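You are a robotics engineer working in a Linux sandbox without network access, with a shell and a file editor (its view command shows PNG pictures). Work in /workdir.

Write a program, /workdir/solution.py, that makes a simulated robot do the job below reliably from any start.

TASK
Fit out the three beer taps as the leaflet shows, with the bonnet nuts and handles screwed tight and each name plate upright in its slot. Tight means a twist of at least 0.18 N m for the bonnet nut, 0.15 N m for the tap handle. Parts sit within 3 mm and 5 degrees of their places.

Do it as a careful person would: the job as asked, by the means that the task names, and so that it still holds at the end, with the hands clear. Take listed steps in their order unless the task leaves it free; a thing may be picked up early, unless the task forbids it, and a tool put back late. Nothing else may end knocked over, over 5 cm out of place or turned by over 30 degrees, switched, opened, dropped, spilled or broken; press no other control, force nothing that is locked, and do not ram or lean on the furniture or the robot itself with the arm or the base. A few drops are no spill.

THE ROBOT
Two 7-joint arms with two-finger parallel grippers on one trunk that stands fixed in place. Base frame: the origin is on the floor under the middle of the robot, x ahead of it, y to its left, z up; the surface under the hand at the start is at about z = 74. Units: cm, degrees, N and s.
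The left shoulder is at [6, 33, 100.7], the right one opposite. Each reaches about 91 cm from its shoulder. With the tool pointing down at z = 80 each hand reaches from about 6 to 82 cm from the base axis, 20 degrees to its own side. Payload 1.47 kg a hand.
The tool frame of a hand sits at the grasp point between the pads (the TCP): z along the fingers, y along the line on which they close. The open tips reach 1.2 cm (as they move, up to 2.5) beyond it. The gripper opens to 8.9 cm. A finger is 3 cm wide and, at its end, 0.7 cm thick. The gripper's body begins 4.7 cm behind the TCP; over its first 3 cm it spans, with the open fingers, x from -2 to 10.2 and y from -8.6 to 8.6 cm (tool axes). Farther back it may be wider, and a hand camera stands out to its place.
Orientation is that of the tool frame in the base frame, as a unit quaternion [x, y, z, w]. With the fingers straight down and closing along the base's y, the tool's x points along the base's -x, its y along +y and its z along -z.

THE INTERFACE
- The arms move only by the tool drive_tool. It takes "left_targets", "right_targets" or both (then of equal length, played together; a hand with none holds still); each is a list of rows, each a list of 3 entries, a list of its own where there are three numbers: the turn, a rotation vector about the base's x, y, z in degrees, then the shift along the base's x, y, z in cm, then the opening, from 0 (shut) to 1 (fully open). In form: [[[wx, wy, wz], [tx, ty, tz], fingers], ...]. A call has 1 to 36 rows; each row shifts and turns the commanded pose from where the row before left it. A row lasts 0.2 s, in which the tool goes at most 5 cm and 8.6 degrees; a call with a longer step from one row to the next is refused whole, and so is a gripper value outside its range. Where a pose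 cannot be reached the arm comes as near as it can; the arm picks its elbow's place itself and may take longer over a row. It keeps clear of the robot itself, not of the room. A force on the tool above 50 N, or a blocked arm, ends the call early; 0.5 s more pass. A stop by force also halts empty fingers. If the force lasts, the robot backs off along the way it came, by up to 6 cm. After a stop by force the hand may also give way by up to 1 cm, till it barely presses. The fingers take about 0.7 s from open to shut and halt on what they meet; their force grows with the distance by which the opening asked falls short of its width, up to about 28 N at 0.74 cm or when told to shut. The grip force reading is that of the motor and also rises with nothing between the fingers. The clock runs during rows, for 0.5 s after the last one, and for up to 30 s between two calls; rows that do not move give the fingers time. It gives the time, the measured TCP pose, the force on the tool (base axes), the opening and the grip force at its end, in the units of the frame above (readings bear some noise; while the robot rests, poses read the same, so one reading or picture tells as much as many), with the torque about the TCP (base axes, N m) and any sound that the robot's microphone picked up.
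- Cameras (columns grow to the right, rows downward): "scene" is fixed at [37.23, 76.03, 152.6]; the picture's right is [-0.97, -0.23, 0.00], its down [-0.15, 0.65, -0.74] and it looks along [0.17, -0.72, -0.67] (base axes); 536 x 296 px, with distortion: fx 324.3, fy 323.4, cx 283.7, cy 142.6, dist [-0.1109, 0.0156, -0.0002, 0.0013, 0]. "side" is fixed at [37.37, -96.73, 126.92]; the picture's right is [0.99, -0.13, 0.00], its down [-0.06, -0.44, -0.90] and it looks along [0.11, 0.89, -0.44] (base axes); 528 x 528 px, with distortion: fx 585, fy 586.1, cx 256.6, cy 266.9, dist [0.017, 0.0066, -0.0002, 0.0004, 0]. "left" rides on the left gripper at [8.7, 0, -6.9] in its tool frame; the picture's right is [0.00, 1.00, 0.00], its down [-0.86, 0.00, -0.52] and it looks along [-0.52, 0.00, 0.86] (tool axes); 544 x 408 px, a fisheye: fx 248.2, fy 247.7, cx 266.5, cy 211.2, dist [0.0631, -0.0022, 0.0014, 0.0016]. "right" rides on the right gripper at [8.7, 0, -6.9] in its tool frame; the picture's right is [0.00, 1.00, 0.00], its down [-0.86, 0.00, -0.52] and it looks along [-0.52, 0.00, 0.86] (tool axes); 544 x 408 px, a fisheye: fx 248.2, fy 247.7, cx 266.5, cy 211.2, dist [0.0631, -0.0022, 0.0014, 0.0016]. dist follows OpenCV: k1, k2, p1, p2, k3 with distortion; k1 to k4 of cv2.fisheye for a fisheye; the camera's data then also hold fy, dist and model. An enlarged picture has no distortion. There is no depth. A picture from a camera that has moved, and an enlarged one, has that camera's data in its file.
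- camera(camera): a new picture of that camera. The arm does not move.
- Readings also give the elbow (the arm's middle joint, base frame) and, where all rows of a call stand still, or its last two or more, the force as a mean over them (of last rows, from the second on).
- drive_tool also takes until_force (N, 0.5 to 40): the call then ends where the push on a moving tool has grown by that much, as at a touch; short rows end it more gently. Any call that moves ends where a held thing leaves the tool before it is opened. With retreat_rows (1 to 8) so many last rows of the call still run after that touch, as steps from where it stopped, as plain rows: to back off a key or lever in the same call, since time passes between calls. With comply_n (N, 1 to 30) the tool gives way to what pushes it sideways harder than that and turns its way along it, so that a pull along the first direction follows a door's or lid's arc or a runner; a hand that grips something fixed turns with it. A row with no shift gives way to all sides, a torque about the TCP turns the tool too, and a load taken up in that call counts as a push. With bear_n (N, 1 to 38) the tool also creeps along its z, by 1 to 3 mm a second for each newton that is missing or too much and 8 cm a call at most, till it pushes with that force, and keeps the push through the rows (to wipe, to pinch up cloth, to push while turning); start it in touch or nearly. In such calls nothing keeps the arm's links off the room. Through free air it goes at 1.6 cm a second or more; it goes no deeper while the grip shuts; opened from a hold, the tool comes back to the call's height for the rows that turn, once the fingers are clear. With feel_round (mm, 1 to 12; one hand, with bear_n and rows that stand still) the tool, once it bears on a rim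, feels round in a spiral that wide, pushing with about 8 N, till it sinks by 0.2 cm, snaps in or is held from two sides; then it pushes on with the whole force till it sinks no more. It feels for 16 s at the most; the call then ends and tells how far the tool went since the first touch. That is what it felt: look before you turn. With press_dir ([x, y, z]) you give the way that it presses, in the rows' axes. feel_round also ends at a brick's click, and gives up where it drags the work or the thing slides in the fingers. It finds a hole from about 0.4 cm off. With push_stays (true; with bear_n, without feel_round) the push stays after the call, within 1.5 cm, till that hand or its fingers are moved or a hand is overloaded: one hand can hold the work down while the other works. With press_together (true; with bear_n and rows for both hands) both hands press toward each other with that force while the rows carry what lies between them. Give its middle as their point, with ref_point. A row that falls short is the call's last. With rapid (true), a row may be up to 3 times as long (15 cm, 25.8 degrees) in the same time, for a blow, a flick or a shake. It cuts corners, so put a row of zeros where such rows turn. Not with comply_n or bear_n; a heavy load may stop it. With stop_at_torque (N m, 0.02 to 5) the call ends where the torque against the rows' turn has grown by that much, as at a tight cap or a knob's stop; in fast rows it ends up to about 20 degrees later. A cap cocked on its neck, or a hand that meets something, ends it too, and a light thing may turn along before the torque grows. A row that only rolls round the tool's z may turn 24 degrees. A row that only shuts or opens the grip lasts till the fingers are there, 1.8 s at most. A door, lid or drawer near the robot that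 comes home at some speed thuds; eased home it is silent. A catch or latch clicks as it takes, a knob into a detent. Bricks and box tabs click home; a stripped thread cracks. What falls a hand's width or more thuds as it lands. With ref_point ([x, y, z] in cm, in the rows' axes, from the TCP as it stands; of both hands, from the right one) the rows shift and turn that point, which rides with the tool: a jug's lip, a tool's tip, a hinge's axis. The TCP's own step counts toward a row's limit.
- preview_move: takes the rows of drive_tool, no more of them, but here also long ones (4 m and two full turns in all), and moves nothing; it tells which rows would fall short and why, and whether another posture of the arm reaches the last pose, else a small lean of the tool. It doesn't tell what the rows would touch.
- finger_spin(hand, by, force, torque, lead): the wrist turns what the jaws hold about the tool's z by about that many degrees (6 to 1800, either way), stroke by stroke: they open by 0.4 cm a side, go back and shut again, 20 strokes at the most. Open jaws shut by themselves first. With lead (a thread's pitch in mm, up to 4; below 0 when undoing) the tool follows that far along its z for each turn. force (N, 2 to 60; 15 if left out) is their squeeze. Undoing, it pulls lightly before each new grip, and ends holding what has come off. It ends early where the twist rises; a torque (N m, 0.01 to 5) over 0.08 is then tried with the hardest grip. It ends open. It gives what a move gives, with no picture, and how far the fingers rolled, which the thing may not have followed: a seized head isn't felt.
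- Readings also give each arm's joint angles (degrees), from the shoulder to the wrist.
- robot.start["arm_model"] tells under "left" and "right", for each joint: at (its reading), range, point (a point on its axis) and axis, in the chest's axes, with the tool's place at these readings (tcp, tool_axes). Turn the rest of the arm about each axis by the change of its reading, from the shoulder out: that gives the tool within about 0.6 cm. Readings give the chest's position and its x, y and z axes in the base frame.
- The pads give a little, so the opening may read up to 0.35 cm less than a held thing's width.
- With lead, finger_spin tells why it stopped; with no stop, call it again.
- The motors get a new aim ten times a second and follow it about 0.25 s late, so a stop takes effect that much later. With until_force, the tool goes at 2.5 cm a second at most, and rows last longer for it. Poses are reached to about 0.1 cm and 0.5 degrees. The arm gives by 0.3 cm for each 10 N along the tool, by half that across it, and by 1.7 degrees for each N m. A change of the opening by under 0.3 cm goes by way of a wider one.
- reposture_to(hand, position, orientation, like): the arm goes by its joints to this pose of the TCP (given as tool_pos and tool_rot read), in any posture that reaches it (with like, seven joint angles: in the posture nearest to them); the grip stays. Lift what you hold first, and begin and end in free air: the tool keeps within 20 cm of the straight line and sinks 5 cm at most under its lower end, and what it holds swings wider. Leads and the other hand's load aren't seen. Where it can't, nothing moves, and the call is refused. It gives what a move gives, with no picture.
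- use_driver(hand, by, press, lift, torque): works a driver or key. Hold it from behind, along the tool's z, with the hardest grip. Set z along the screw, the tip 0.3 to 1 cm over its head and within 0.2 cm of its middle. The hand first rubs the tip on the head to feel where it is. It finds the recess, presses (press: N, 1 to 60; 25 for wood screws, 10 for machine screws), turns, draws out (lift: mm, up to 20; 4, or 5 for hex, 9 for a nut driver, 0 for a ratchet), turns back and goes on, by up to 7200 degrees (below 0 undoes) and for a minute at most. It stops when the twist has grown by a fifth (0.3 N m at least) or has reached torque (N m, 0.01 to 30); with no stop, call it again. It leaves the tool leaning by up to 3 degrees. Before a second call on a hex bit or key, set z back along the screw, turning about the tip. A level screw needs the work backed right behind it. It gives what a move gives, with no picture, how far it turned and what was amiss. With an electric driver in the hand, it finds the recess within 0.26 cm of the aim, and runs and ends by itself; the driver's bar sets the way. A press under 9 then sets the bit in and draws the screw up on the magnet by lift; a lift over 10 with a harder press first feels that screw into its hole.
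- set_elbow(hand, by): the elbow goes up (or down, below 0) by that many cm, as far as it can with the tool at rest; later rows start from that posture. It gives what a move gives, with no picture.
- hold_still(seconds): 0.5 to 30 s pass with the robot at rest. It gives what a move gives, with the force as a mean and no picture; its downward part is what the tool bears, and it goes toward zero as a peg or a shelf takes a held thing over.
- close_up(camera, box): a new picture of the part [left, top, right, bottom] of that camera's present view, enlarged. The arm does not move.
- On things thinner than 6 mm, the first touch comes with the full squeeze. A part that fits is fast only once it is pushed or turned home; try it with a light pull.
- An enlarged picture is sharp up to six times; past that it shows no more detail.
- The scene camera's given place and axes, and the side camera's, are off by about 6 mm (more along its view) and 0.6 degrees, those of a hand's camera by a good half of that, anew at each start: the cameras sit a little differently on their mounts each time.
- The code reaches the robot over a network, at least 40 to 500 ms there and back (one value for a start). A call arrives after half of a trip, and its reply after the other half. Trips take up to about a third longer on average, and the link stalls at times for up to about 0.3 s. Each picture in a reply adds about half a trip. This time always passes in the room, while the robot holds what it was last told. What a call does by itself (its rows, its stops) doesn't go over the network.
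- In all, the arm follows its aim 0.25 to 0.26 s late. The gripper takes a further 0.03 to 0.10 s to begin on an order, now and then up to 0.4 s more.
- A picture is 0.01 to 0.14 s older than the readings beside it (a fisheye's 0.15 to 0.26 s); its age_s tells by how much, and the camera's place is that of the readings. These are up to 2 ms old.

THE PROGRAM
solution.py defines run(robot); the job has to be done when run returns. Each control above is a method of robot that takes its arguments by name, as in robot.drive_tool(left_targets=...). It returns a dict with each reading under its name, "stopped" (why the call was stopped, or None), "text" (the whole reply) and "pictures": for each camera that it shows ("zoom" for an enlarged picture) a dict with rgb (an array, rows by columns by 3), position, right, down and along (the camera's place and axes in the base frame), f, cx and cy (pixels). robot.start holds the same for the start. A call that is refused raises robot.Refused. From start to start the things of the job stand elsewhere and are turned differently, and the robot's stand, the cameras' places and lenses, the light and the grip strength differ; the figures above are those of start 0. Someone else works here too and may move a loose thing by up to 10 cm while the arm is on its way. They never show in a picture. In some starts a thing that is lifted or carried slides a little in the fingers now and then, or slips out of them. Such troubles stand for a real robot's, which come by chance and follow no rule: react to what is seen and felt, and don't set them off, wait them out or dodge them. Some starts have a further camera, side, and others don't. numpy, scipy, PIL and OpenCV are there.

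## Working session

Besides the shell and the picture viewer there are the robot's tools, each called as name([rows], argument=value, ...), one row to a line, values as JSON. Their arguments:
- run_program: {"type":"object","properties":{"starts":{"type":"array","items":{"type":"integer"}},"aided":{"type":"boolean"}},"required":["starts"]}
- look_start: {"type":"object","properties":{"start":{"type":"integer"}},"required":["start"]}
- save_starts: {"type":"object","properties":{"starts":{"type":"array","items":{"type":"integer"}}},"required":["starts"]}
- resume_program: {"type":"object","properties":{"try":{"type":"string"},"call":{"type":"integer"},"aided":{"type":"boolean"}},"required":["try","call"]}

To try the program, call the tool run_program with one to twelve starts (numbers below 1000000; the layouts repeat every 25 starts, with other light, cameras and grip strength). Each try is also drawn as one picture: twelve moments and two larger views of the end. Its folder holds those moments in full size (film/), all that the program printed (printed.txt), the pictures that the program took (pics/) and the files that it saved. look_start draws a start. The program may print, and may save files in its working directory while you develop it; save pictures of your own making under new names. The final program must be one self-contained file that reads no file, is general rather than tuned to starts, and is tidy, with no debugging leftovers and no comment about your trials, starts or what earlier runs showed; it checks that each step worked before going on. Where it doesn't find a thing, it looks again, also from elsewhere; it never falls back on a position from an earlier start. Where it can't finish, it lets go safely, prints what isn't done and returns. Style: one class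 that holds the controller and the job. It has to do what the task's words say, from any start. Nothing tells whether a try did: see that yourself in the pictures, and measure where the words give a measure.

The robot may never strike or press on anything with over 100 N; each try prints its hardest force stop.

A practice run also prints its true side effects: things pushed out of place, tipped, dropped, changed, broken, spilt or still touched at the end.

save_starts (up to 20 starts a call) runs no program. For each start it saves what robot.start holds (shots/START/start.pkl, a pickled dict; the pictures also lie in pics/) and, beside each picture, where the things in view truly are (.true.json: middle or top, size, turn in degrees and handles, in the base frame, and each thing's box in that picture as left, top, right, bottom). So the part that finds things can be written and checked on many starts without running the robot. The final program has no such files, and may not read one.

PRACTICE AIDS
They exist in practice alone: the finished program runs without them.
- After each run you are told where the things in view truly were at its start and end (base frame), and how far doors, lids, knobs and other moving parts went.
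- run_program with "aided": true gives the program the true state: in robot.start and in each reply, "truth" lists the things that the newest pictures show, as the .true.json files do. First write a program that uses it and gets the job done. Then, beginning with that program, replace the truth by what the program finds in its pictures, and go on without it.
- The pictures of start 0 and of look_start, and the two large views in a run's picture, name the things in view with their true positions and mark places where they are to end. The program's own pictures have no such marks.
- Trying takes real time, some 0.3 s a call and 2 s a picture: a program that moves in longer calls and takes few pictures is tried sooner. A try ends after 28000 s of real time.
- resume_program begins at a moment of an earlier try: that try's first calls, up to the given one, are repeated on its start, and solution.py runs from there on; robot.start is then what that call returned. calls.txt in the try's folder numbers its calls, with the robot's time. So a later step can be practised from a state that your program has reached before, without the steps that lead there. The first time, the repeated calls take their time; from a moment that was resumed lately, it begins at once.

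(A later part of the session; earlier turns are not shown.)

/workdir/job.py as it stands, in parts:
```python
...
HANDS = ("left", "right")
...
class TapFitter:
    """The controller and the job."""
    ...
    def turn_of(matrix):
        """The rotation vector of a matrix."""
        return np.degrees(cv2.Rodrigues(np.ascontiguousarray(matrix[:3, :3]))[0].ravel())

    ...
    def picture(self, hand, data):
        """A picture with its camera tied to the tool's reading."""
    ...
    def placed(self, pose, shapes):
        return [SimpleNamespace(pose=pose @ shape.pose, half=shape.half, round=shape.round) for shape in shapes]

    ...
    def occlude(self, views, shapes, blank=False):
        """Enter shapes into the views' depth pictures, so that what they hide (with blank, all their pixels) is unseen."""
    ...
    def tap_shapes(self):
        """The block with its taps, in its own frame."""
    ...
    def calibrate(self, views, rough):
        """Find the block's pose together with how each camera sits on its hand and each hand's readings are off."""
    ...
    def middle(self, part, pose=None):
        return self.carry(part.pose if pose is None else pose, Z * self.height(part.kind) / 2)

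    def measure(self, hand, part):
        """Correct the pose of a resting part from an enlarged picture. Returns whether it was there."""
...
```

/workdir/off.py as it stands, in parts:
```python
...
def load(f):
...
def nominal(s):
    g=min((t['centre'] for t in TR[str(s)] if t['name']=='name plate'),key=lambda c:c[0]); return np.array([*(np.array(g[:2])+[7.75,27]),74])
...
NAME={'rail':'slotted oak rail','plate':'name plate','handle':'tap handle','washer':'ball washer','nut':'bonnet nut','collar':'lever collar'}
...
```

run_program(starts=[2,0,17,5,14,1,20,23], aided=true)

```text
start 2: the program ran to its end; ended at 149 s after 54 calls; force stops 0; side effects: none; picture: runs/022_start2/film.png
truly, at the start (base frame, cm): slotted oak rail middle [38.1, 12.7, 74.8], turned -86.0 degrees; ball washer middle [53.5, 16.7, 74.4], turned -32.0 degrees; lever collar middle [45.6, 23.8, 74.5], turned 59.0 degrees; name plate middle [62.0, -26.0, 77.6], turned -90.0 degrees; ball washer middle [45.9, 45.6, 74.4], turned 69.0 degrees; lever collar middle [31.4, 9.1, 74.5], turned -89.0 degrees; name plate middle [52.0, -16.0, 77.6], turned -90.0 degrees; ball washer middle [49.5, 33.9, 74.4], turned -179.0 degrees; lever collar middle [59.6, 53.2, 74.5], turned -30.0 degrees; name plate middle [57.0, -21.0, 77.6], turned -90.0 degrees; bonnet nut middle [61.8, -37.4, 75.0], turned -154.0 degrees; tap handle middle [41.4, 36.4, 78.7], turned -78.0 degrees; bonnet nut middle [40.9, -20.9, 75.0], turned -94.0 degrees; tap handle middle [43.5, 50.5, 78.7], turned -1.0 degrees; bonnet nut middle [77.3, -14.5, 75.0], turned 175.0 degrees; tap handle middle [30.6, 35.6, 78.7], turned -108.0 degrees
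truly, at the end (base frame, cm): slotted oak rail middle [38.1, 12.7, 74.8], turned -86.0 degrees; ball washer middle [44.5, 16.8, 74.4], turned -36.0 degrees; lever collar middle [45.6, 23.8, 74.5], turned 59.0 degrees; name plate middle [62.0, -26.0, 77.6], turned -90.0 degrees; ball washer middle [45.9, 45.6, 74.4], turned 69.0 degrees; lever collar middle [31.4, 9.1, 74.5], turned -89.0 degrees; name plate middle [52.0, -16.0, 77.6], turned -90.0 degrees; ball washer middle [49.5, 33.9, 74.4], turned -179.0 degrees; lever collar middle [59.6, 53.2, 74.5], turned -30.0 degrees; name plate middle [57.0, -21.0, 77.6], turned -90.0 degrees; bonnet nut middle [61.8, -37.4, 75.0], turned -154.0 degrees; tap handle middle [41.4, 36.4, 78.7], turned -78.0 degrees; bonnet nut middle [40.9, -20.9, 75.0], turned -94.0 degrees; tap handle middle [43.5, 50.5, 78.7], turned -1.0 degrees; bonnet nut middle [77.3, -14.5, 75.0], turned 175.0 degrees; tap handle middle [30.6, 35.6, 78.7], turned -108.0 degrees

start 0: the program ran to its end; ended at 149 s after 54 calls; force stops 0; side effects: none; picture: runs/022_start0/film.png
truly, at the start (base frame, cm): slotted oak rail middle [43.5, 1.9, 74.8], turned -89.0 degrees; ball washer middle [53.8, -11.1, 74.4], turned -88.0 degrees; lever collar middle [52.8, 6.4, 74.5], turned -14.0 degrees; name plate middle [67.0, -36.0, 77.6], turned -90.0 degrees; ball washer middle [50.5, 1.0, 74.4], turned -127.0 degrees; lever collar middle [65.6, 23.2, 74.5], turned -19.0 degrees; name plate middle [57.0, -26.0, 77.6], turned -90.0 degrees; ball washer middle [55.6, 20.5, 74.4], turned 121.0 degrees; lever collar middle [35.4, 13.1, 74.5], turned -86.0 degrees; name plate middle [62.0, -31.0, 77.6], turned -90.0 degrees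; bonnet nut middle [36.6, 3.0, 75.0], turned 18.0 degrees; tap handle middle [65.6, 37.0, 79.6], turned 131.0 degrees; bonnet nut middle [48.7, -20.5, 75.0], turned 22.0 degrees; tap handle middle [67.8, 31.1, 79.6], turned -98.0 degrees; bonnet nut middle [62.5, -48.8, 75.0], turned 9.0 degrees; tap handle middle [49.9, 29.8, 78.7], turned 33.0 degrees
truly, at the end (base frame, cm): slotted oak rail middle [43.5, 1.9, 74.8], turned -89.0 degrees; ball washer middle [50.7, -14.3, 74.4], turned -91.0 degrees; lever collar middle [52.8, 6.4, 74.5], turned -14.0 degrees; name plate middle [67.0, -36.0, 77.6], turned -90.0 degrees; ball washer middle [50.5, 1.0, 74.4], turned -127.0 degrees; lever collar middle [65.6, 23.2, 74.5], turned -19.0 degrees; name plate middle [57.0, -26.0, 77.6], turned -90.0 degrees; ball washer middle [55.6, 20.5, 74.4], turned 121.0 degrees; lever collar middle [35.4, 13.1, 74.5], turned -86.0 degrees; name plate middle [62.0, -31.0, 77.6], turned -90.0 degrees; bonnet nut middle [36.6, 3.0, 75.0], turned 18.0 degrees; tap handle middle [65.6, 37.0, 79.6], turned 131.0 degrees; bonnet nut middle [48.7, -20.5, 75.0], turned 22.0 degrees; tap handle middle [67.8, 31.1, 79.6], turned -98.0 degrees; bonnet nut middle [62.5, -48.8, 75.0], turned 9.0 degrees; tap handle middle [49.9, 29.8, 78.7], turned 33.0 degrees

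start 17: the program ran to its end; ended at 210 s after 79 calls; force stops 0; side effects: none; picture: runs/022_start17/film.png
truly, at the start (base frame, cm): slotted oak rail middle [40.3, 11.7, 74.8], turned -87.0 degrees; ball washer middle [31.9, 5.1, 74.4], turned -171.0 degrees; name plate middle [62.0, -31.0, 77.6], turned -90.0 degrees; ball washer middle [54.4, 12.4, 74.4], turned -71.0 degrees; lever collar middle [46.7, 48.8, 74.5], turned 19.0 degrees; name plate middle [52.0, -21.0, 77.6], turned -90.0 degrees; ball washer middle [41.6, 44.8, 74.4], turned 132.0 degrees; lever collar middle [28.6, 25.9, 74.5], turned -21.0 degrees; name plate middle [57.0, -26.0, 77.6], turned -90.0 degrees; bonnet nut middle [65.5, -18.5, 75.0], turned 35.0 degrees; tap handle middle [49.7, 25.1, 78.7], turned 134.0 degrees; bonnet nut middle [49.7, 0.5, 75.0], turned 160.0 degrees; tap handle middle [47.2, 44.1, 78.7], turned 161.0 degrees; bonnet nut middle [54.2, -44.4, 75.0], turned 123.0 degrees; tap handle middle [56.1, 36.0, 79.6], turned -68.0 degrees
truly, at the end (base frame, cm): slotted oak rail middle [40.3, 11.7, 74.8], turned -87.0 degrees; ball washer middle [31.9, 5.1, 74.4], turned -171.0 degrees; name plate middle [62.0, -31.0, 77.6], turned -90.0 degrees; ball washer middle [46.3, 12.0, 74.4], turned -72.0 degrees; lever collar middle [46.7, 48.8, 74.5], turned 19.0 degrees; name plate middle [52.0, -21.0, 77.6], turned -90.0 degrees; ball washer middle [41.6, 44.8, 74.4], turned 132.0 degrees; lever collar middle [28.6, 25.9, 74.5], turned -21.0 degrees; name plate middle [57.0, -26.0, 77.6], turned -90.0 degrees; bonnet nut middle [65.5, -18.5, 75.0], turned 35.0 degrees; tap handle middle [32.8, 0.1, 78.7], turned 133.0 degrees;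 bonnet nut middle [49.7, 0.5, 75.0], turned 160.0 degrees; tap handle middle [47.2, 44.1, 78.7], turned 161.0 degrees; bonnet nut middle [54.2, -44.4, 75.0], turned 123.0 degrees; tap handle middle [56.1, 36.0, 79.6], turned -68.0 degrees

start 5: the program ran to its end; ended at 214 s after 86 calls; force stops 0; side effects: none; picture: runs/022_start5/film.png
truly, at the start (base frame, cm): slotted oak rail middle [40.0, -0.7, 74.8], turned -87.0 degrees; ball washer middle [58.6, -5.0, 74.4], turned 140.0 degrees; lever collar middle [67.6, 49.6, 74.5], turned 32.0 degrees; name plate middle [67.0, -36.0, 77.6], turned -90.0 degrees; ball washer middle [60.9, 4.4, 74.4], turned 57.0 degrees; lever collar middle [70.1, 41.0, 74.5], turned 102.0 degrees; name plate middle [57.0, -26.0, 77.6], turned -90.0 degrees; ball washer middle [47.6, 24.4, 74.4], turned -15.0 degrees; lever collar middle [38.6, 29.0, 74.5], turned 39.0 degrees; name plate middle [62.0, -31.0, 77.6], turned -90.0 degrees; bonnet nut middle [48.5, -20.6, 75.0], turned 15.0 degrees; tap handle middle [44.7, 33.5, 78.7], turned -123.0 degrees; bonnet nut middle [43.9, -29.6, 75.0], turned 0.0 degrees; tap handle middle [69.0, 10.9, 78.7], turned -150.0 degrees; bonnet nut middle [83.9, -31.5, 75.0], turned -145.0 degrees; tap handle middle [48.8, 14.4, 78.7], turned 103.0 degrees
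truly, at the end (base frame, cm): slotted oak rail middle [40.0, -0.7, 74.8], turned -87.0 degrees; ball washer middle [48.4, -4.9, 74.4], turned 144.0 degrees; lever collar middle [67.6, 49.6, 74.5], turned 32.0 degrees; name plate middle [67.0, -36.0, 77.6], turned -90.0 degrees; ball washer middle [60.9, 4.4, 74.4], turned 57.0 degrees; lever collar middle [70.1, 41.0, 74.5], turned 102.0 degrees; name plate middle [57.0, -26.0, 77.6], turned -90.0 degrees; ball washer middle [47.6, 24.4, 74.4], turned -15.0 degrees; lever collar middle [38.6, 29.0, 74.5], turned 39.0 degrees; name plate middle [62.0, -31.0, 77.6], turned -90.0 degrees; bonnet nut middle [48.5, -20.6, 75.0], turned 15.0 degrees; tap handle middle [44.7, 33.5, 78.7], turned -123.0 degrees; bonnet nut middle [43.9, -29.6, 75.0], turned 0.0 degrees; tap handle middle [69.0, 10.9, 78.7], turned -150.0 degrees; bonnet nut middle [83.9, -31.5, 75.0], turned -145.0 degrees; tap handle middle [46.7, 10.0, 78.7], turned 104.0 degrees
ERR 86 Setback('there is no way to take the washer')

start 14: the program ran to its end; ended at 178 s after 71 calls; force stops 0; side effects: none; picture: runs/022_start14/film.png
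truly, at the start (base frame, cm): slotted oak rail middle [44.5, 15.6, 74.8], turned -88.0 degrees; ball washer middle [55.2, 60.3, 74.4], turned 141.0 degrees; lever collar middle [60.9, 30.6, 74.5], turned 179.0 degrees; name plate middle [72.0, -21.0, 77.6], turned -90.0 degrees; ball washer middle [59.7, 18.0, 74.4], turned 76.0 degrees; lever collar middle [55.0, 23.5, 74.5], turned -152.0 degrees; name plate middle [62.0, -11.0, 77.6], turned -90.0 degrees; ball washer middle [59.7, 41.5, 74.4], turned -137.0 degrees; lever collar middle [52.0, 30.1, 74.5], turned 96.0 degrees; name plate middle [67.0, -16.0, 77.6], turned -90.0 degrees; bonnet nut middle [80.0, -3.5, 75.0], turned -107.0 degrees; tap handle middle [55.4, 48.2, 78.7], turned -48.0 degrees; bonnet nut middle [55.5, 14.0, 75.0], turned -177.0 degrees; tap handle middle [63.0, 34.6, 78.7], turned 8.0 degrees; bonnet nut middle [52.6, -2.6, 75.0], turned 52.0 degrees; tap handle middle [43.9, 50.9, 78.7], turned -178.0 degrees
truly, at the end (base frame, cm): slotted oak rail middle [44.5, 15.6, 74.8], turned -88.0 degrees; ball washer middle [55.2, 60.3, 74.4], turned 141.0 degrees; lever collar middle [60.9, 30.6, 74.5], turned 179.0 degrees; name plate middle [72.0, -21.0, 77.6], turned -90.0 degrees; ball washer middle [52.8, 17.9, 74.4], turned 76.0 degrees; lever collar middle [55.0, 23.5, 74.5], turned -152.0 degrees; name plate middle [62.0, -11.0, 77.6], turned -90.0 degrees; ball washer middle [59.7, 41.5, 74.4], turned -137.0 degrees; lever collar middle [52.0, 30.1, 74.5], turned 96.0 degrees; name plate middle [67.0, -16.0, 77.6], turned -90.0 degrees; bonnet nut middle [80.0, -3.5, 75.0], turned -107.0 degrees; tap handle middle [55.4, 48.2, 78.7], turned -48.0 degrees; bonnet nut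 middle [55.5, 14.0, 75.0], turned -177.0 degrees; tap handle middle [52.0, 10.0, 78.7], turned 8.0 degrees; bonnet nut middle [52.6, -2.6, 75.0], turned 52.0 degrees; tap handle middle [43.9, 50.9, 78.7], turned -178.0 degrees

start 1: the program ran to its end; ended at 135 s after 53 calls; force stops 0; side effects: none; picture: runs/022_start1/film.png
truly, at the start (base frame, cm): slotted oak rail middle [39.8, -22.3, 74.8], turned -98.0 degrees; ball washer middle [42.7, 1.6, 74.4], turned -61.0 degrees; lever collar middle [38.6, 7.4, 74.5], turned 121.0 degrees; name plate middle [67.0, -51.0, 77.6], turned -90.0 degrees; ball washer middle [50.9, -16.1, 74.4], turned 178.0 degrees; lever collar middle [43.3, 24.2, 74.5], turned -64.0 degrees; name plate middle [57.0, -41.0, 77.6], turned -90.0 degrees; ball washer middle [51.8, -4.3, 74.4], turned 39.0 degrees; lever collar middle [47.5, 14.5, 74.5], turned 105.0 degrees; name plate middle [62.0, -46.0, 77.6], turned -90.0 degrees; bonnet nut middle [49.6, -51.8, 75.0], turned 57.0 degrees; tap handle middle [48.3, 20.1, 78.7], turned -180.0 degrees; bonnet nut middle [42.7, -55.8, 75.0], turned -6.0 degrees; tap handle middle [38.0, 13.8, 78.7], turned -30.0 degrees; bonnet nut middle [62.7, -62.2, 75.0], turned 159.0 degrees; tap handle middle [68.8, 7.5, 75.3], turned 139.0 degrees
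truly, at the end (base frame, cm): slotted oak rail middle [39.8, -22.3, 74.8], turned -98.0 degrees; ball washer middle [42.7, 1.6, 74.4], turned -61.0 degrees; lever collar middle [38.6, 7.4, 74.5], turned 121.0 degrees; name plate middle [67.0, -51.0, 77.6], turned -90.0 degrees; ball washer middle [50.9, -16.1, 74.4], turned 178.0 degrees; lever collar middle [43.3, 24.2, 74.5], turned -64.0 degrees; name plate middle [57.0, -41.0, 77.6], turned -90.0 degrees; ball washer middle [51.8, -4.3, 74.4], turned 39.0 degrees; lever collar middle [47.5, 14.5, 74.5], turned 105.0 degrees; name plate middle [62.0, -46.0, 77.6], turned -90.0 degrees; bonnet nut middle [49.6, -51.8, 75.0], turned 57.0 degrees; tap handle middle [48.3, 20.1, 78.7], turned -180.0 degrees; bonnet nut middle [42.7, -55.8, 75.0], turned -6.0 degrees; tap handle middle [38.0, 13.8, 78.7], turned -30.0 degrees; bonnet nut middle [62.7, -62.2, 75.0], turned 159.0 degrees; tap handle middle [49.8, 6.9, 75.2], turned 141.0 degrees

start 20: the program ran to its end; ended at 158 s after 53 calls; force stops 0; side effects: none; picture: runs/022_start20/film.png
truly, at the start (base frame, cm): slotted oak rail middle [36.4, -0.8, 74.8], turned 80.0 degrees; lever collar middle [46.3, 31.5, 74.5], turned -9.0 degrees; name plate middle [62.0, -26.0, 77.6], turned -90.0 degrees; ball washer middle [39.8, 21.3, 74.4], turned -7.0 degrees; lever collar middle [41.1, 25.0, 74.5], turned 50.0 degrees; name plate middle [52.0, -16.0, 77.6], turned -90.0 degrees; ball washer middle [45.4, 41.6, 74.4], turned -147.0 degrees; lever collar middle [40.1, 41.8, 74.5], turned -121.0 degrees; name plate middle [57.0, -21.0, 77.6], turned -90.0 degrees; bonnet nut middle [47.9, -16.6, 75.0], turned -44.0 degrees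; tap handle middle [57.0, 40.0, 79.6], turned 62.0 degrees; bonnet nut middle [52.5, 6.6, 75.0], turned 96.0 degrees; tap handle middle [45.6, 53.0, 78.7], turned -123.0 degrees; bonnet nut middle [49.4, -5.8, 75.0], turned 124.0 degrees; tap handle middle [33.0, 29.4, 78.7], turned -140.0 degrees
truly, at the end (base frame, cm): slotted oak rail middle [36.4, -0.8, 74.8], turned 80.0 degrees; lever collar middle [46.3, 31.5, 74.5], turned -9.0 degrees; name plate middle [62.0, -26.0, 77.6], turned -90.0 degrees; ball washer middle [39.8, 21.3, 74.4], turned -7.0 degrees; lever collar middle [41.1, 25.0, 74.5], turned 50.0 degrees; name plate middle [52.0, -16.0, 77.6], turned -90.0 degrees; ball washer middle [45.4, 41.6, 74.4], turned -147.0 degrees; lever collar middle [40.1, 41.8, 74.5], turned -121.0 degrees; name plate middle [57.0, -21.0, 77.6], turned -90.0 degrees; bonnet nut middle [47.9, -16.6, 75.0], turned -44.0 degrees; tap handle middle [57.0, 40.0, 79.6], turned 62.0 degrees; bonnet nut middle [43.8, 4.2, 75.0], turned 96.0 degrees; tap handle middle [45.6, 53.0, 78.7], turned -123.0 degrees; bonnet nut middle [49.4, -5.8, 75.0], turned 124.0 degrees; tap handle middle [33.0, 29.4, 78.7], turned -140.0 degrees

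start 23: the program ran to its end; ended at 183 s after 75 calls; force stops 0; side effects: none; picture: runs/022_start23/film.png
truly, at the start (base frame, cm): slotted oak rail middle [43.1, 18.4, 74.8], turned -91.0 degrees; ball washer middle [36.6, 44.9, 74.4], turned -86.0 degrees; lever collar middle [36.1, 20.2, 74.5], turned -1.0 degrees; name plate middle [67.0, -21.0, 77.6], turned -90.0 degrees; ball washer middle [51.1, 57.7, 74.4], turned 161.0 degrees; lever collar middle [38.1, 40.9, 74.5], turned 56.0 degrees; name plate middle [57.0, -11.0, 77.6], turned -90.0 degrees; ball washer middle [35.4, 27.5, 74.4], turned -139.0 degrees; lever collar middle [38.4, 55.1, 74.5], turned -144.0 degrees; name plate middle [62.0, -16.0, 77.6], turned -90.0 degrees; bonnet nut middle [82.8, -25.6, 75.0], turned 54.0 degrees; tap handle middle [55.9, 33.3, 78.7], turned -177.0 degrees; bonnet nut middle [35.5, 8.4, 75.0], turned -23.0 degrees; tap handle middle [77.0, 16.4, 78.7], turned 170.0 degrees; tap handle middle [57.4, 23.5, 78.7], turned 34.0 degrees
truly, at the end (base frame, cm): slotted oak rail middle [37.7, -13.9, 74.8], turned -92.0 degrees; ball washer middle [36.6, 44.9, 74.4], turned -86.0 degrees; lever collar middle [36.1, 20.2, 74.5], turned -1.0 degrees; name plate middle [67.0, -21.0, 77.6], turned -90.0 degrees; ball washer middle [51.1, 57.7, 74.4], turned 161.0 degrees; lever collar middle [38.1, 40.9, 74.5], turned 56.0 degrees; name plate middle [57.0, -11.0, 77.6], turned -90.0 degrees; ball washer middle [35.4, 27.5, 74.4], turned -139.0 degrees; lever collar middle [38.4, 55.1, 74.5], turned -144.0 degrees; name plate middle [62.0, -16.0, 77.6], turned -90.0 degrees; bonnet nut middle [82.8, -25.6, 75.0], turned 54.0 degrees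; tap handle middle [49.6, -1.9, 78.7], turned -177.0 degrees; bonnet nut middle [35.5, 8.4, 75.0], turned -23.0 degrees; tap handle middle [77.0, 16.4, 78.7], turned 170.0 degrees; tap handle middle [57.4, 23.5, 78.7], turned 34.0 degrees
ERR 75 Setback('there is no way to take the handle')
```

```bash
cd /workdir; for n in 2 0 17 5 14 1 20 23; do echo == $n; grep -E "seen|touch \[|free |bear_n" runs/022_start$n/log.txt | sed 's/rel\[.*F\[/F[/; s/ j\[.*\] \[/ [/' | cut -c1-200; done
```

```text
== 2
#40 t95.0 free washer [-6.1   5.7   0.39]
#44 t125.9 seen washer  1.00 moved [-0.02 -0.03  0.  ] [-0.   -0.01 -0.  ] true [-0.14 -0.1   0.01]
#48 t138.3 touch [ 0.04 -0.07 -0.02] [-9.5 -0.   0. ]
   #49 t142.8 cpu0.0 drive_ l rows19 {'bear_n': 3, 'press_dir': [0, 0, -1]} F[2.0, 0.4, 2.9] M[-0.06, -0.07, -0.01] j[  32    8    0  151 -102   33 -127]  []
#54 t148.8 seen washer  1.00 moved [0.59 0.05 0.01] [-0.   -0.01  0.  ] true [-0.15 -0.08  0.  ]
== 0
#40 t90.2 free washer [-10.9  -12.3    0.39]
#44 t121.9 seen washer  1.00 moved [-0.01  0.14  0.  ] [-0.   -0.01 -0.  ] true [-0.04  0.06  0.01]
#48 t138.8 touch [ 0.05  0.   -0.03] [-3.54 -3.54  0.  ]
   #49 t141.5 cpu0.0 drive_ r rows10 {'bear_n': 3, 'press_dir': [0, 0, -1]} F[0.2, 0.7, 3.2] M[0.12, -0.04, 0.0] j[  12   17    8  136 -175   15 -107]  []
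#54 t148.7 seen washer  1.00 moved [0.51 0.29 0.  ] [ 0.   -0.01  0.  ] true [-0.09  0.08  0.01]
== 17
#38 t94.4 free handle [-10.    19.     4.75]
#41 t116.3 seen handle  0.89 moved [0.16 0.34 0.06] [0.08 0.02 0.  ] true [-0.33 -0.18 -0.11]
#43 t120.1 seen handle  0.88 moved [-0.45  0.04  0.05] [ 0.11 -0.02 -0.  ] true [ 0.11 -0.21 -0.16]
#51 t134.9 seen handle held 0.73 moved [ 0.16 -0.41 -0.74] [-0.89 -0.21  0.02] true [-0.01  0.18  0.69]
#55 t144.1 free washer [-5.5   6.3   0.39]
#58 t155.1 seen washer  0.92 moved [0.85 0.05 0.01] [ 0. -0. -0.] true [-0.82  0.1   0.01]
#62 t168.3 touch [ 0.   -0.02  0.54] [-2.6 -1.5  0. ]
   #63 t170.4 cpu0.0 drive_ l rows6 {'bear_n': 3, 'press_dir': [0, 0, -1]} F[2.3, 1.1, 1.5] M[-0.08, 0.04, 0.06] j[   6   28   34  133 -106   56   36]  []
#68 t178.0 seen washer  0.97 moved [-0.48  0.98  0.01] [ 0. -0.  0.] true [-0.42 -0.13 -0.01]
#68 t178.0 free washer [-7.55  5.98  0.41]
#73 t198.1 touch [0.03 0.06 0.62] [-6.5 -0.   0. ]
   #74 t201.7 cpu0.0 drive_ l rows13 {'bear_n': 3, 'press_dir': [0, 0, -1]} F[-1.1, -0.4, 1.8] M[-0.01, 0.0, 0.0] j[  -4   17   38  144 -118   33 -114]  []
#79 t208.8 seen washer  0.99 moved [0.78 0.58 0.01] [-0.   -0.01 -0.  ] true [-0.26 -0.46 -0.02]
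== 5
#40 t82.2 free handle [-16.    13.     4.75]
#44 t110.1 seen handle  0.93 moved [ 0.22  0.37 -0.01] [-0.07  0.03  0.  ] true [-0.17 -0.07 -0.04]
#47 t121.8 seen handle  0.93 moved [-0.09 -0.07  0.02] [ 0.06  0.02 -0.  ] true [-0.08  0.   -0.06]
#55 t132.1 seen handle held 0.94 moved [-0.05  0.05 -0.04] [ 0.15  0.58 -0.  ] true [-0.1   0.06  0.12]
#58 t137.7 free washer [-4.    3.3   0.39]
#61 t147.0 seen washer  0.99 moved [0.31 0.05 0.  ] [-0.   -0.01 -0.  ] true [-0.16 -0.04  0.01]
#65 t158.6 seen washer  0.99 moved [0.13 0.   0.01] [ 0. -0. -0.] true [-0.18 -0.1   0.01]
#73 t179.4 touch [ 0.02 -0.03 -0.08] [-10.5  -0.    0. ]
   #74 t184.3 cpu0.0 drive_ l rows21 {'bear_n': 3, 'press_dir': [0, 0, -1]} F[0.4, 0.1, 1.4] M[0.01, 0.03, 0.04] j[ 92  43 -46 135  -5 -20 -21]  []
#82 t204.3 seen washer  1.00 moved [ 0.25 -0.01  0.  ] [-0.   -0.01 -0.  ] true [-0.05 -0.03  0.  ]
#82 t204.3 free washer [-3.69  3.35  0.39]
#86 t214.1 seen handle  0.94 moved [-0.21  0.1  -0.  ] [0.05 0.01 0.  ] true [-0.04  0.21 -0.05]
== 14
#39 t93.5 free handle [-7.   18.5   4.75]
#42 t116.3 seen handle  0.83 moved [0.73 0.19 0.  ] [-0.2   0.04  0.  ] true [-0.48 -0.15 -0.05]
#46 t123.6 seen handle  0.85 moved [-0.51 -0.15 -0.03] [-0.04  0.04 -0.  ] true [ 0.02 -0.01 -0.02]
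#53 t137.5 seen handle held 0.97 moved [-0.01 -0.01 -0.18] [-0.53 -0.12 -0.  ] true [ 0.06 -0.05  0.18]
#57 t144.9 free washer [-10.3    2.1    0.39]
#60 t153.7 seen washer  1.00 moved [ 0.55 -0.18  0.  ] [-0.01 -0.   -0.  ] true [-0.29  0.04  0.01]
#65 t165.9 touch [-0.02 -0.09  0.21] [-7.5 -0.   0. ]
   #66 t169.7 cpu0.0 drive_ l rows15 {'bear_n': 3, 'press_dir': [0, 0, -1]} F[0.5, 0.3, 3.5] M[-0.02, -0.01, 0.02] j[-27  37  47 152  22 -44  42]  []
#71 t177.8 seen washer  1.00 moved [ 0.17 -0.06 -0.  ] [-0.   -0.01  0.  ] true [ 0.15 -0.08  0.02]
== 1
#37 t77.9 free handle [ 4.79 21.84  1.24]
#40 t106.5 seen handle  0.94 moved [-0.9  -0.07  0.08] [-1.05  0.88 -5.74] true [-0.15 -0.02  0.09]
#42 t114.5 seen handle  0.97 moved [-0.18 -0.07  0.21] [-0.76  0.69 -0.53] true [-0.    0.08 -0.03]
#50 t128.6 seen handle held 0.94 moved [ 0.08 -0.04 -0.  ] [-0.32  0.21  0.32] true [-0.01 -0.01 -0.01]
== 20
#38 t90.8 free nut [-7.9 -4.2  1. ]
#41 t118.2 seen nut  0.86 moved [ 0.71 -0.16  0.02] [-0.01 -0.   -0.  ] true [ 0.01 -0.05 -0.02]
#46 t139.1 touch [ 0.02 -0.01 -0.12] [-9.18 -2.46  0.  ]
   #47 t143.8 cpu0.0 drive_ r rows19 {'bear_n': 3, 'press_dir': [0, 0, -1]} F[0.0, 1.2, 2.5] M[0.02, -0.05, 0.0] j[ 91  29 -45 137 -23  -7 -12]  []
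#53 t156.8 seen nut  0.85 moved [0.39 0.   0.02] [-0.    0.01 -0.  ] true [-0.01  0.   -0.04]
== 23
#38 t83.0 free handle [-9.   17.    4.75]
#41 t103.8 seen handle  0.96 moved [ 0.32  0.18 -0.02] [0.   0.02 0.  ] true [-0.11  0.05 -0.03]
#43 t107.3 seen handle  0.95 moved [-0.06 -0.02  0.  ] [ 0.05  0.01 -0.  ] true [-0.05  0.07 -0.04]
#51 t121.9 seen handle held 0.95 moved [-0.04 -0.04 -0.04] [0.5  0.83 0.01] true [-0.04  0.1   0.08]
#54 t128.1 free handle [-7.5   7.5   4.75]
#57 t135.1 seen handle  0.95 moved [ 0.31 -0.03 -0.01] [ 0.07  0.08 -0.  ] true [-0.1  -0.04 -0.04]
#60 t145.8 seen rail  0.85 moved [-0.14 -0.13 -0.01] [-0.03  0.1   1.48] true [ 0.05 -0.05  0.01]
#64 t163.5 seen rail  0.69 moved [ 0.03 -0.04  0.07] [ 0.19 -0.    0.06] true [ 0.02 -0.01 -0.06]
#71 t176.3 seen rail held 0.87 moved [ 0.05 -0.01 -0.49] [-0.06  0.01  0.14] true [ 0.04  0.   -0.01]
#75 t183.2 free handle [-7.18  7.47  4.74]
```

```bash
cd /workdir; cat mont.py | head -20; ls runs/022_start17/ov; python - <<'EOF'
import cv2,glob,numpy as np
fs=sorted(glob.glob('/workdir/runs/022_start17/ov/*'))
ims=[cv2.resize(cv2.imread(f),(500,500)) for f in fs]
while len(ims)%3: ims.append(np.zeros_like(ims[0]))
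cv2.imwrite('/workdir/pics/m.png',np.vstack([np.hstack(ims[i:i+3]) for i in range(0,len(ims),3)]))
EOF
grep -E "^   #(5[6-8]|6[4-8]|7[5-9]) " runs/022_start17/log.txt | cut -c1-230
```

```text
import sys,cv2,numpy as np
# mont.py out cols size files...
out,cols,size=sys.argv[1],int(sys.argv[2]),int(sys.argv[3]); ims=[]
for f in sys.argv[4:]:
    im=cv2.imread(f)
    if im is None: continue
    k=size/max(im.shape[:2]); im=cv2.resize(im,None,fx=k,fy=k,interpolation=cv2.INTER_AREA if k<1 else cv2.INTER_CUBIC)
    cv2.putText(im,f.split('/')[-1][:-4],(3,14),0,.45,(0,255,255),1); ims.append(im)
H=max(i.shape[0] for i in ims); ims=[cv2.copyMakeBorder(i,0,H-i.shape[0],0,size-i.shape[1],0) for i in ims]
while len(ims)%cols: ims.append(np.zeros_like(ims[0]))
cv2.imwrite(out,np.vstack([np.hstack(ims[i:i+cols]) for i in range(0,len(ims),cols)]))
0041_handle.jpg
0043_handle.jpg
0051_handle.jpg
0058_washer.jpg
0068_washer.jpg
0079_washer.jpg
   #56 t153.7 cpu4.2 drive_ l rows22 {} rel[-18.38   6.28   9.31] z[ 0.83 -0.   -0.55] op3.87 F[-1.0, -0.4, 0.1] M[-0.01, -0.01, 0.0] j[  -1   -1   44  157 -120   40  156]  []
   #64 t171.9 cpu0.0 drive_ l rows3 {'until_force': 12} rel[-8.72  5.36  4.66] z[ 0.74  0.27 -0.62] op0.01 F[-0.4, 0.8, -0.3] M[0.03, 0.0, 0.0] j[   6   26   34  133 -104   55   34]  []
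   #65 t173.7 cpu0.0 drive_ l rows4 {} rel[-12.5    4.14   7.69] z[ 0.74  0.27 -0.62] op0.01 F[-0.7, -0.1, 1.3] M[0.03, 0.03, -0.02] j[  7  18  38 138 -96  55  33]  []
   #66 t176.6 cpu0.2 drive_ l rows9 {} rel[-14.48   6.53   4.81] z[ 0.73  0.03 -0.68] op0.01 F[-0.2, 0.0, -0.4] M[0.0, 0.01, -0.03] j[  -4   14   38  147 -121   38  101]  []
   #75 t203.2 cpu0.0 drive_ l rows3 {'until_force': 12} rel[-14.91   4.93   5.  ] z[ 0.66  0.   -0.75] op0.01 F[0.5, -0.1, -0.4] M[-0.04, -0.01, -0.02] j[  -4   14   38  144 -116   31 -116]  []
   #76 t205.1 cpu0.0 drive_ l rows4 {} rel[-14.9    4.83   9.99] z[ 0.66  0.   -0.75] op0.01 F[0.1, 0.0, 0.4] M[0.04, -0.06, -0.01] j[  -5    2   38  146 -103   23 -126]  []
   #77 t207.4 cpu0.1 drive_ l rows6 {} rel[-15.71   1.2    7.55] z[ 0.39  0.32 -0.87] op0.01 F[0.7, 0.1, -0.3] M[0.03, 0.0, -0.02] j[   4   19   42  130  -60   51 -144]  []
```

View /workdir/pics/m.png

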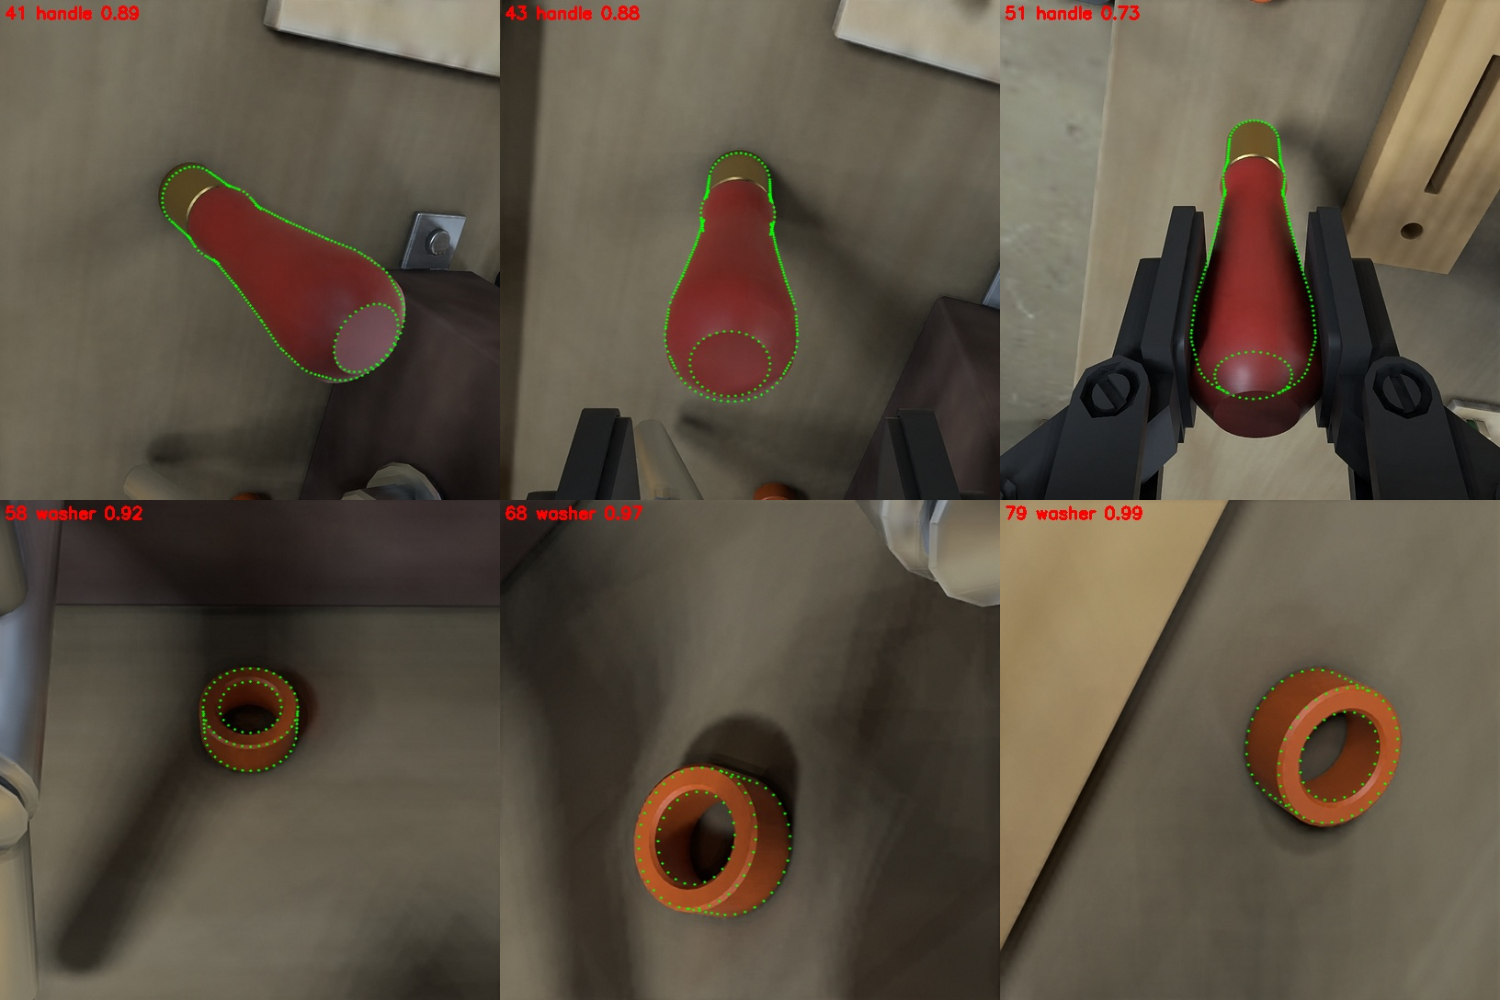

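```bash
cd /workdir; python - <<'EOF'
from devjob import *
import glob
from off import nominal
for d in sorted(glob.glob('runs/022_start*')):
    f=sorted(glob.glob(d+'/ck*.pkl'))[0]; c=pickle.load(open(f,'rb')); n=int(d.split('start')[1])
    print(n,c['block'][:2,3]-nominal(n)[:2],TapFitter.turn_of(c['block'])[2].round(2),[(h[0],c['shift'][h],c['mount_error'][h]) for h in HANDS])
EOF
grep -E "^   #([1-3]?[0-9]) " runs/022_start17/log.txt | cut -c1-200 | tail -16
```

```text
0 [0.01 0.  ] -0.05 [('l', array([0.  , 0.03, 0.2 ]), array([ 0.1 ,  0.  ,  0.02, -0.1 , -0.21,  0.12])), ('r', array([ 0.01, -0.03,  0.14]), array([ 0.06,  0.1 ,  0.02, -0.15, -0.33, -0.04]))]
1 [-0.06  0.05] 0.11 [('l', array([-0.04,  0.04,  0.18]), array([ 0.34, -0.02,  0.02, -0.28, -0.11, -0.08])), ('r', array([ 0.04, -0.03,  0.13]), array([-0.13,  0.16, -0.08, -0.36,  0.04, -0.02]))]
14 [-0.01  0.04] 0.06 [('l', array([-0.06, -0.01,  0.39]), array([ 0.56, -0.33,  0.37, -0.34, -1.03, -0.11])), ('r', array([0.06, 0.01, 0.08]), array([-0.16, -0.32, -0.13, -0.19, -0.09, -0.06]))]
17 [ 0.12 -0.05] -0.01 [('l', array([-0.16,  0.07,  0.75]), array([ 0.29,  0.07,  0.77, -0.12,  0.17, -0.32])), ('r', array([ 0.15, -0.07,  0.12]), array([-0.49,  0.21,  0.45,  0.15, -0.04, -0.38]))]
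2 [0.01 0.13] 0.31 [('l', array([0.06, 0.01, 0.12]), array([ 0.09,  0.03,  0.21,  0.33,  0.06, -0.16])), ('r', array([-0.07, -0.01,  0.64]), array([ 0.12,  0.31,  0.46, -0.08, -0.03, -0.11]))]
20 [-0.07  0.01] 0.03 [('l', array([-0.  ,  0.01,  0.1 ]), array([ 0.4 ,  0.22,  0.46,  0.15,  0.09, -0.03])), ('r', array([-0.  , -0.01,  0.14]), array([ 0.03, -0.33, -0.02, -0.01, -0.35, -0.09]))]
23 [-0.06  0.07] -0.02 [('l', array([0.02, 0.01, 0.05]), array([ 0.05, -0.05,  0.49,  0.46,  0.18, -0.2 ])), ('r', array([-0.02,  0.  ,  0.17]), array([-0.44,  0.32,  0.82, -0.01, -0.02, -0.27]))]
5 [-0.    0.09] 0.17 [('l', array([-0.01,  0.03,  0.18]), array([-0.  , -0.2 , -0.48,  0.46, -0.19, -0.43])), ('r', array([ 0.  , -0.04,  0.28]), array([ 0.28, -0.11, -0.3 , -0.22, -0.  ,  0.03]))]
   #5 t19.2 cpu0.1 drive_ l rows10 {} rel[ 66.02  41.97 105.56] z[ 0.32 -0.   -0.95] op8.88 F[-0.4, -1.1, 1.0] M[0.01, 0.0, 0.0] j[ 21  13 -34  95  13  57 -17]  []
   #7 t22.9 cpu0.1 drive_ l rows9 {} rel[ 67.72  14.88 105.99] z[ 0.24 -0.12 -0.96] op8.88 F[-0.9, 0.5, 0.5] M[-0.01, 0.03, 0.0] j[ 34  22 -25  79  14  66 -11]  []
   #9 t27.7 cpu0.2 drive_ l rows15 {} rel[ 42.28  15.72 103.87] z[-0.03 -0.31 -0.95] op8.88 F[0.0, 1.1, -0.8] M[0.01, -0.01, 0.03] j[  40  -20  -21  126   12   68 -106]  []
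   #11 t31.7 cpu0.1 drive_ l rows11 {} rel[ 34.03  52.03 106.03] z[-0. -0. -1.] op8.88 F[0.0, -0.2, -0.1] M[-0.01, 0.0, -0.01] j[  12  -35  -35  126  -19   84 -105]  []
   #12 t38.5 cpu0.0 drive_ r rows29 {} rel[ 36.36 -46.79 103.23] z[ 0.27  0.31 -0.91] op8.86 F[0.1, -0.9, -0.2] M[0.02, -0.01, 0.0] j[ 21 -50 -46 139 -12  70 -74]  []
   #14 t42.2 cpu0.1 drive_ r rows10 {} rel[ 65.9  -41.9  105.65] z[ 0.32 -0.   -0.95] op8.86 F[0.3, 0.5, -0.3] M[0.01, -0.02, 0.0] j[ 29  14 -43  95  16  57 -18]  []
   #16 t45.6 cpu0.1 drive_ r rows9 {} rel[ 67.89 -14.91 105.89] z[ 0.25  0.12 -0.96] op8.86 F[0.9, -0.3, 0.8] M[0.01, 0.01, 0.0] j[ 42  24 -35  79  19  66 -14]  []
   #18 t50.2 cpu0.1 drive_ r rows15 {} rel[ 42.24 -15.92 103.92] z[-0.04  0.31 -0.95] op8.86 F[0.5, 0.4, -0.1] M[0.03, 0.02, -0.02] j[  50  -21  -29  126    8   68 -103]  []
   #20 t57.3 cpu4.0 drive_ r rows7 {} rel[-14.38  -9.28  21.34] z[ 0.48  0.38 -0.79] op8.86 F[0.2, 0.6, -0.1] M[0.0, -0.02, 0.01] j[ 48 -12 -12 149  -6   5 -98]  []
   #23 t64.3 cpu0.1 drive_ r rows19 {} rel[-4.81 -5.15 27.28] z[ 0.21  0.02 -0.98] op8.86 F[-0.4, 0.4, 0.2] M[0.04, 0.0, 0.04] j[41 14 -4 94 -6 61 30]  []
   #26 t70.6 cpu0.1 drive_ r rows15 {} rel[ -8.17 -13.72  26.03] z[ 0.29  0.28 -0.92] op8.86 F[-0.1, -0.9, -1.4] M[0.03, 0.0, -0.03] j[ 36  -6  -9 127   9  38 113]  []
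   #29 t76.4 cpu0.1 drive_ r rows13 {} rel[-25.75 -58.11  31.96] z[-0. -0. -1.] op8.86 F[0.6, -0.3, 0.9] M[-0.02, 0.01, 0.04] j[ 16 -37 -36 127 -21  85  77]  []
   #30 t79.6 cpu0.0 drive_ l rows11 {} rel[-14.48   9.19  21.43] z[ 0.47 -0.38 -0.79] op8.88 F[0.2, 0.4, 0.7] M[0.04, 0.0, -0.03] j[  50  -28  -31  159   -7   10 -115]  []
   #33 t86.6 cpu0.1 drive_ l rows19 {} rel[-4.86  5.12 27.36] z[ 0.21 -0.01 -0.98] op8.88 F[-0.5, 0.2, 0.3] M[0.0, 0.02, 0.01] j[ 29   2  -4 110  -5  57  20]  []
   #36 t92.8 cpu0.1 drive_ l rows15 {} rel[-8.16 13.76 26.12] z[ 0.29 -0.28 -0.91] op8.88 F[-0.1, 0.2, -0.2] M[-0.01, 0.0, -0.01] j[ 19 -14  -6 134  16  41  94]  []
   #39 t114.9 cpu17.6 drive_ l rows6 {} rel[-14.92  16.72  15.15] z[ 0.45  0.07 -0.89] op8.88 F[0.2, -0.6, -0.1] M[-0.02, 0.01, 0.01] j[ -2 -18  18 159 -24  15 141]  []
```

```bash
cd /workdir; cat off.py | head -40; ls runs; cat > t17.py <<'EOF'
# recalibrate from logs with other priors and re-measure against truth
from off import *
import glob,sys,job,re
class R:
    class Refused(Exception): pass
def load(d):
    L=pickle.load(open(d+'/log.pkl','rb')); r=R(); r.start=L['start']; j=TapFitter(r)
    ck=pickle.load(open(sorted(glob.glob(d+'/ck*.pkl'),key=lambda f:int(re.findall(r'ck(\d+)',f)[0]))[0],'rb'))
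    return j,L['log'],ck
def view(j,e):
    j.reading=e['reading']; return j.picture(e['hand'],e['data'])
if __name__=='__main__':
  PRI={'old':[.25]*3+[.3]*3+[.15]*3,'tight':[.25]*3+[.3]*3+[.04,.04,.005],'zero':[.25]*3+[.3]*3+[.005]*3}
  res={k:[] for k in PRI}
  for d in sys.argv[1:]:
    j,log,ck=load(d); n=int(d.split('start')[1])
    for name,pri in PRI.items():
        j.shift={h:np.zeros(3) for h in HANDS}; j.mount_error={h:np.zeros(6) for h in HANDS}
        j.fixtures={'taps':j.placed(ck['block'],j.tap_shapes())}
        close=[view(j,e) for e in log if e['n']<=ck['n'] and e['data'].get('model')!='fisheye']
        j.occlude(close,j.fixtures['taps'])
        of=j.fit
        j.fit=lambda v,e,p,s,*a: of(v,e,p,s if len(s)<10 else [1,1,2]+pri*2,*a)
        j.block,share=j.calibrate(close,ck['block']); j.fit=of
        errs=[]
        for e in log:
            if 'kind' in e and not e['held']:
                v=view(j,e); j.close_up=lambda *a:v; p=SimpleNamespace(kind=e['kind'],pose=e['old']); j.fixtures=ck['fixtures']
                if j.measure(e['hand'],p):
                    c=j.middle(p); ts=[np.array(t['centre'])-c for t in e['truth'] if t['name']==NAME[p.kind]]
                    if ts: errs.append(min(ts,key=np.linalg.norm)[:2])
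        res[name]+=errs
        print(n,name,f'{share:.2f}',j.block[:2,3]-nominal(n)[:2],j.shift['left'],j.shift['right'],'rms',np.sqrt(np.mean(np.square(errs))*2).round(2),len(errs),flush=True)
  for k in res: a=np.array(res[k]); print(k,a.mean(0),a.std(0),np.abs(a).max(0))
EOF
timeout 560 python t17.py runs/022_start* 
```

```text
import pickle,glob,time,numpy as np
from job import *
np.set_printoptions(suppress=True,precision=2,linewidth=200)
class R: pass
def load(f):
    if isinstance(f,int): f=sorted(glob.glob(f'/workdir/runs/01[7-9]_start{f}/log.pkl')+glob.glob(f'/workdir/runs/020_start{f}/log.pkl'))[-1]
    D=pickle.load(open(f,'rb')); r=R(); r.start=D['start']; j=TapFitter(r); V={}
    for h in HANDS: V[h[0]+'s']=j.picture(h,j.lens[h])
    for e in D['log']:
        j.reading=e['reading']; t=e['tag']
        while t in V: t+='_'
        V[t]=j.picture(e['hand'],e['data']); V[t].reading=e['reading']
    return j,V,D
def draw(j,v,pose,edges,k=1,im=None,col=(0,255,0)):
    if im is None: im=cv2.resize(v.rgb[...,::-1],None,fx=k,fy=k,interpolation=cv2.INTER_CUBIC)
    for u in j.visible_edges(v,pose,edges)[1]: cv2.circle(im,tuple(int(x) for x in ((u+.5)*k-.5)*16),12,col,-1,cv2.LINE_AA,4)
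    return im
def mont(ims,n,f='pics/m.png'):
    H=max(i.shape[0] for i in ims); W=max(i.shape[1] for i in ims); ims=[cv2.copyMakeBorder(i,0,H-i.shape[0],0,W-i.shape[1],0) for i in ims]
    while len(ims)%n: ims.append(ims[0]*0)
    cv2.imwrite(f,np.vstack([np.hstack(ims[i:i+n]) for i in range(0,len(ims),n)]))
import json
TR=json.load(open('/workdir/truth.json'))
def nominal(s):
    g=min((t['centre'] for t in TR[str(s)] if t['name']=='name plate'),key=lambda c:c[0]); return np.array([*(np.array(g[:2])+[7.75,27]),74])
STARTS=[s for s in range(25) if s!=21]
def wide(j,V): return [j.develop(V[t]) for t in V if V[t].fisheye is not None]
def zooms(V): return [V[t] for t in V if V[t].fisheye is None and t!='leaf']
def prepared(s):
    j,V,D=load(s); j.block,j.mount_error,j.shift=pickle.load(open('/workdir/cal.pkl','rb'))[s]
    for v in V.values(): j.mounted(v)
    W=wide(j,V)+[j.develop(v) for v in zooms(V)]; j.fixtures={'taps':j.placed(j.block,j.tap_shapes())}; j.occlude(W,j.fixtures['taps']); j.find_furniture(W)
    return j,V,W
NAME={'rail':'slotted oak rail','plate':'name plate','handle':'tap handle','washer':'ball washer','nut':'bonnet nut','collar':'lever collar'}
def centre(j,p): return j.carry(p.pose,Z*(BOXES[p.kind][2] if p.kind in BOXES else np.max(PROFILES[p.kind],0)[1]/2))
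002_start1
004_start1
005_start0
006_start0
007_start0
008_start0
009_start0
010_start0
011_start0
012_start0
013_start0
014_start0
015_start0
016_start0
017_start0
017_start10
017_start17
017_start5
018_start0
018_start1
018_start10
018_start11
018_start2
018_start3
018_start4
018_start5
018_start6
018_start7
018_start8
018_start9
019_start12
019_start13
019_start14
019_start15
019_start16
019_start17
019_start18
019_start19
019_start20
019_start22
019_start23
019_start24
020_start11
020_start4
020_start6
020_start8
021_start11
021_start6
021_start8
022_start0
022_start1
022_start14
022_start17
022_start2
022_start20
022_start23
022_start5
0 old 0.65 [-0.01  0.01] [-0.03  0.02  0.14] [ 0.03 -0.02  0.07] rms 0.09 2
0 tight 0.66 [-0.04  0.  ] [-0.01 -0.01  0.  ] [0.01 0.01 0.  ] rms 0.04 2
0 zero 0.64 [-0.04  0.  ] [-0. -0.  0.] [0. 0. 0.] rms 0.04 2
1 old 0.60 [-0.05  0.02] [-0.04  0.03  0.2 ] [ 0.04 -0.02  0.08] rms 0.12 2
1 tight 0.59 [-0.12  0.05] [-0.02 -0.02  0.  ] [0.02 0.02 0.  ] rms 0.15 2
1 zero 0.56 [-0.11  0.03] [-0. -0.  0.] [0. 0. 0.] rms 0.15 2
14 old 0.65 [-0.05  0.03] [-0.02 -0.01  0.12] [0.02 0.01 0.07] rms 0.09 4
14 tight 0.64 [-0.08  0.03] [-0.01 -0.03  0.  ] [0.01 0.03 0.  ] rms 0.08 4
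14 zero 0.64 [-0.07  0.03] [-0.   -0.01  0.  ] [0.   0.01 0.  ] rms 0.06 4
17 old 0.60 [0.05 0.03] [-0.09 -0.01  0.45] [0.09 0.01 0.11] rms 0.27 5
17 tight 0.59 [-0.06  0.08] [-0.02 -0.09  0.  ] [0.02 0.09 0.  ] rms 0.14 5
17 zero 0.69 [-0.07  0.01] [-0.   -0.01  0.  ] [0.   0.01 0.  ] rms 0.07 5
2 old 0.54 [-0.01  0.09] [ 0.05 -0.02  0.13] [-0.05  0.02  0.55] rms 0.15 2
2 tight 0.58 [-0.12  0.08] [-0.02 -0.06  0.  ] [0.02 0.06 0.  ] rms 0.05 2
2 zero 0.60 [-0.1  0.1] [-0.   -0.01  0.  ] [0.   0.01 0.  ] rms 0.04 2
20 old 0.67 [-0.06 -0.  ] [-0.02  0.02  0.15] [ 0.02 -0.02  0.11] rms 0.09 2
20 tight 0.65 [-0.11  0.02] [-0.01 -0.03  0.  ] [0.01 0.03 0.  ] rms 0.13 2
20 zero 0.64 [-0.1 -0. ] [-0.   -0.01  0.  ] [0.   0.01 0.  ] rms 0.1 2
23 old 0.65 [-0.06  0.06] [0.01 0.01 0.06] [-0.01 -0.01  0.15] rms 0.09 5
23 tight 0.65 [-0.1   0.04] [ 0.01 -0.02  0.  ] [-0.01  0.02  0.  ] rms 0.09 5
23 zero 0.64 [-0.09  0.04] [ 0.   -0.01  0.  ] [-0.    0.01  0.  ] rms 0.08 5
5 old 0.45 [-0.23  0.23] [ 0.13 -0.14 -0.31] [-0.12  0.14  0.02] rms 0.52 6
5 tight 0.49 [-0.17  0.17] [ 0.05 -0.07  0.  ] [-0.05  0.07  0.  ] rms 0.28 6
5 zero 0.51 [-0.13  0.12] [ 0. -0.  0.] [-0.  0.  0.] rms 0.15 6
old [-0.07  0.01] [0.2  0.18] [0.63 0.59]
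tight [0.   0.06] [0.11 0.1 ] [0.32 0.36]
zero [-0.    0.02] [0.07 0.06] [0.19 0.16]
```

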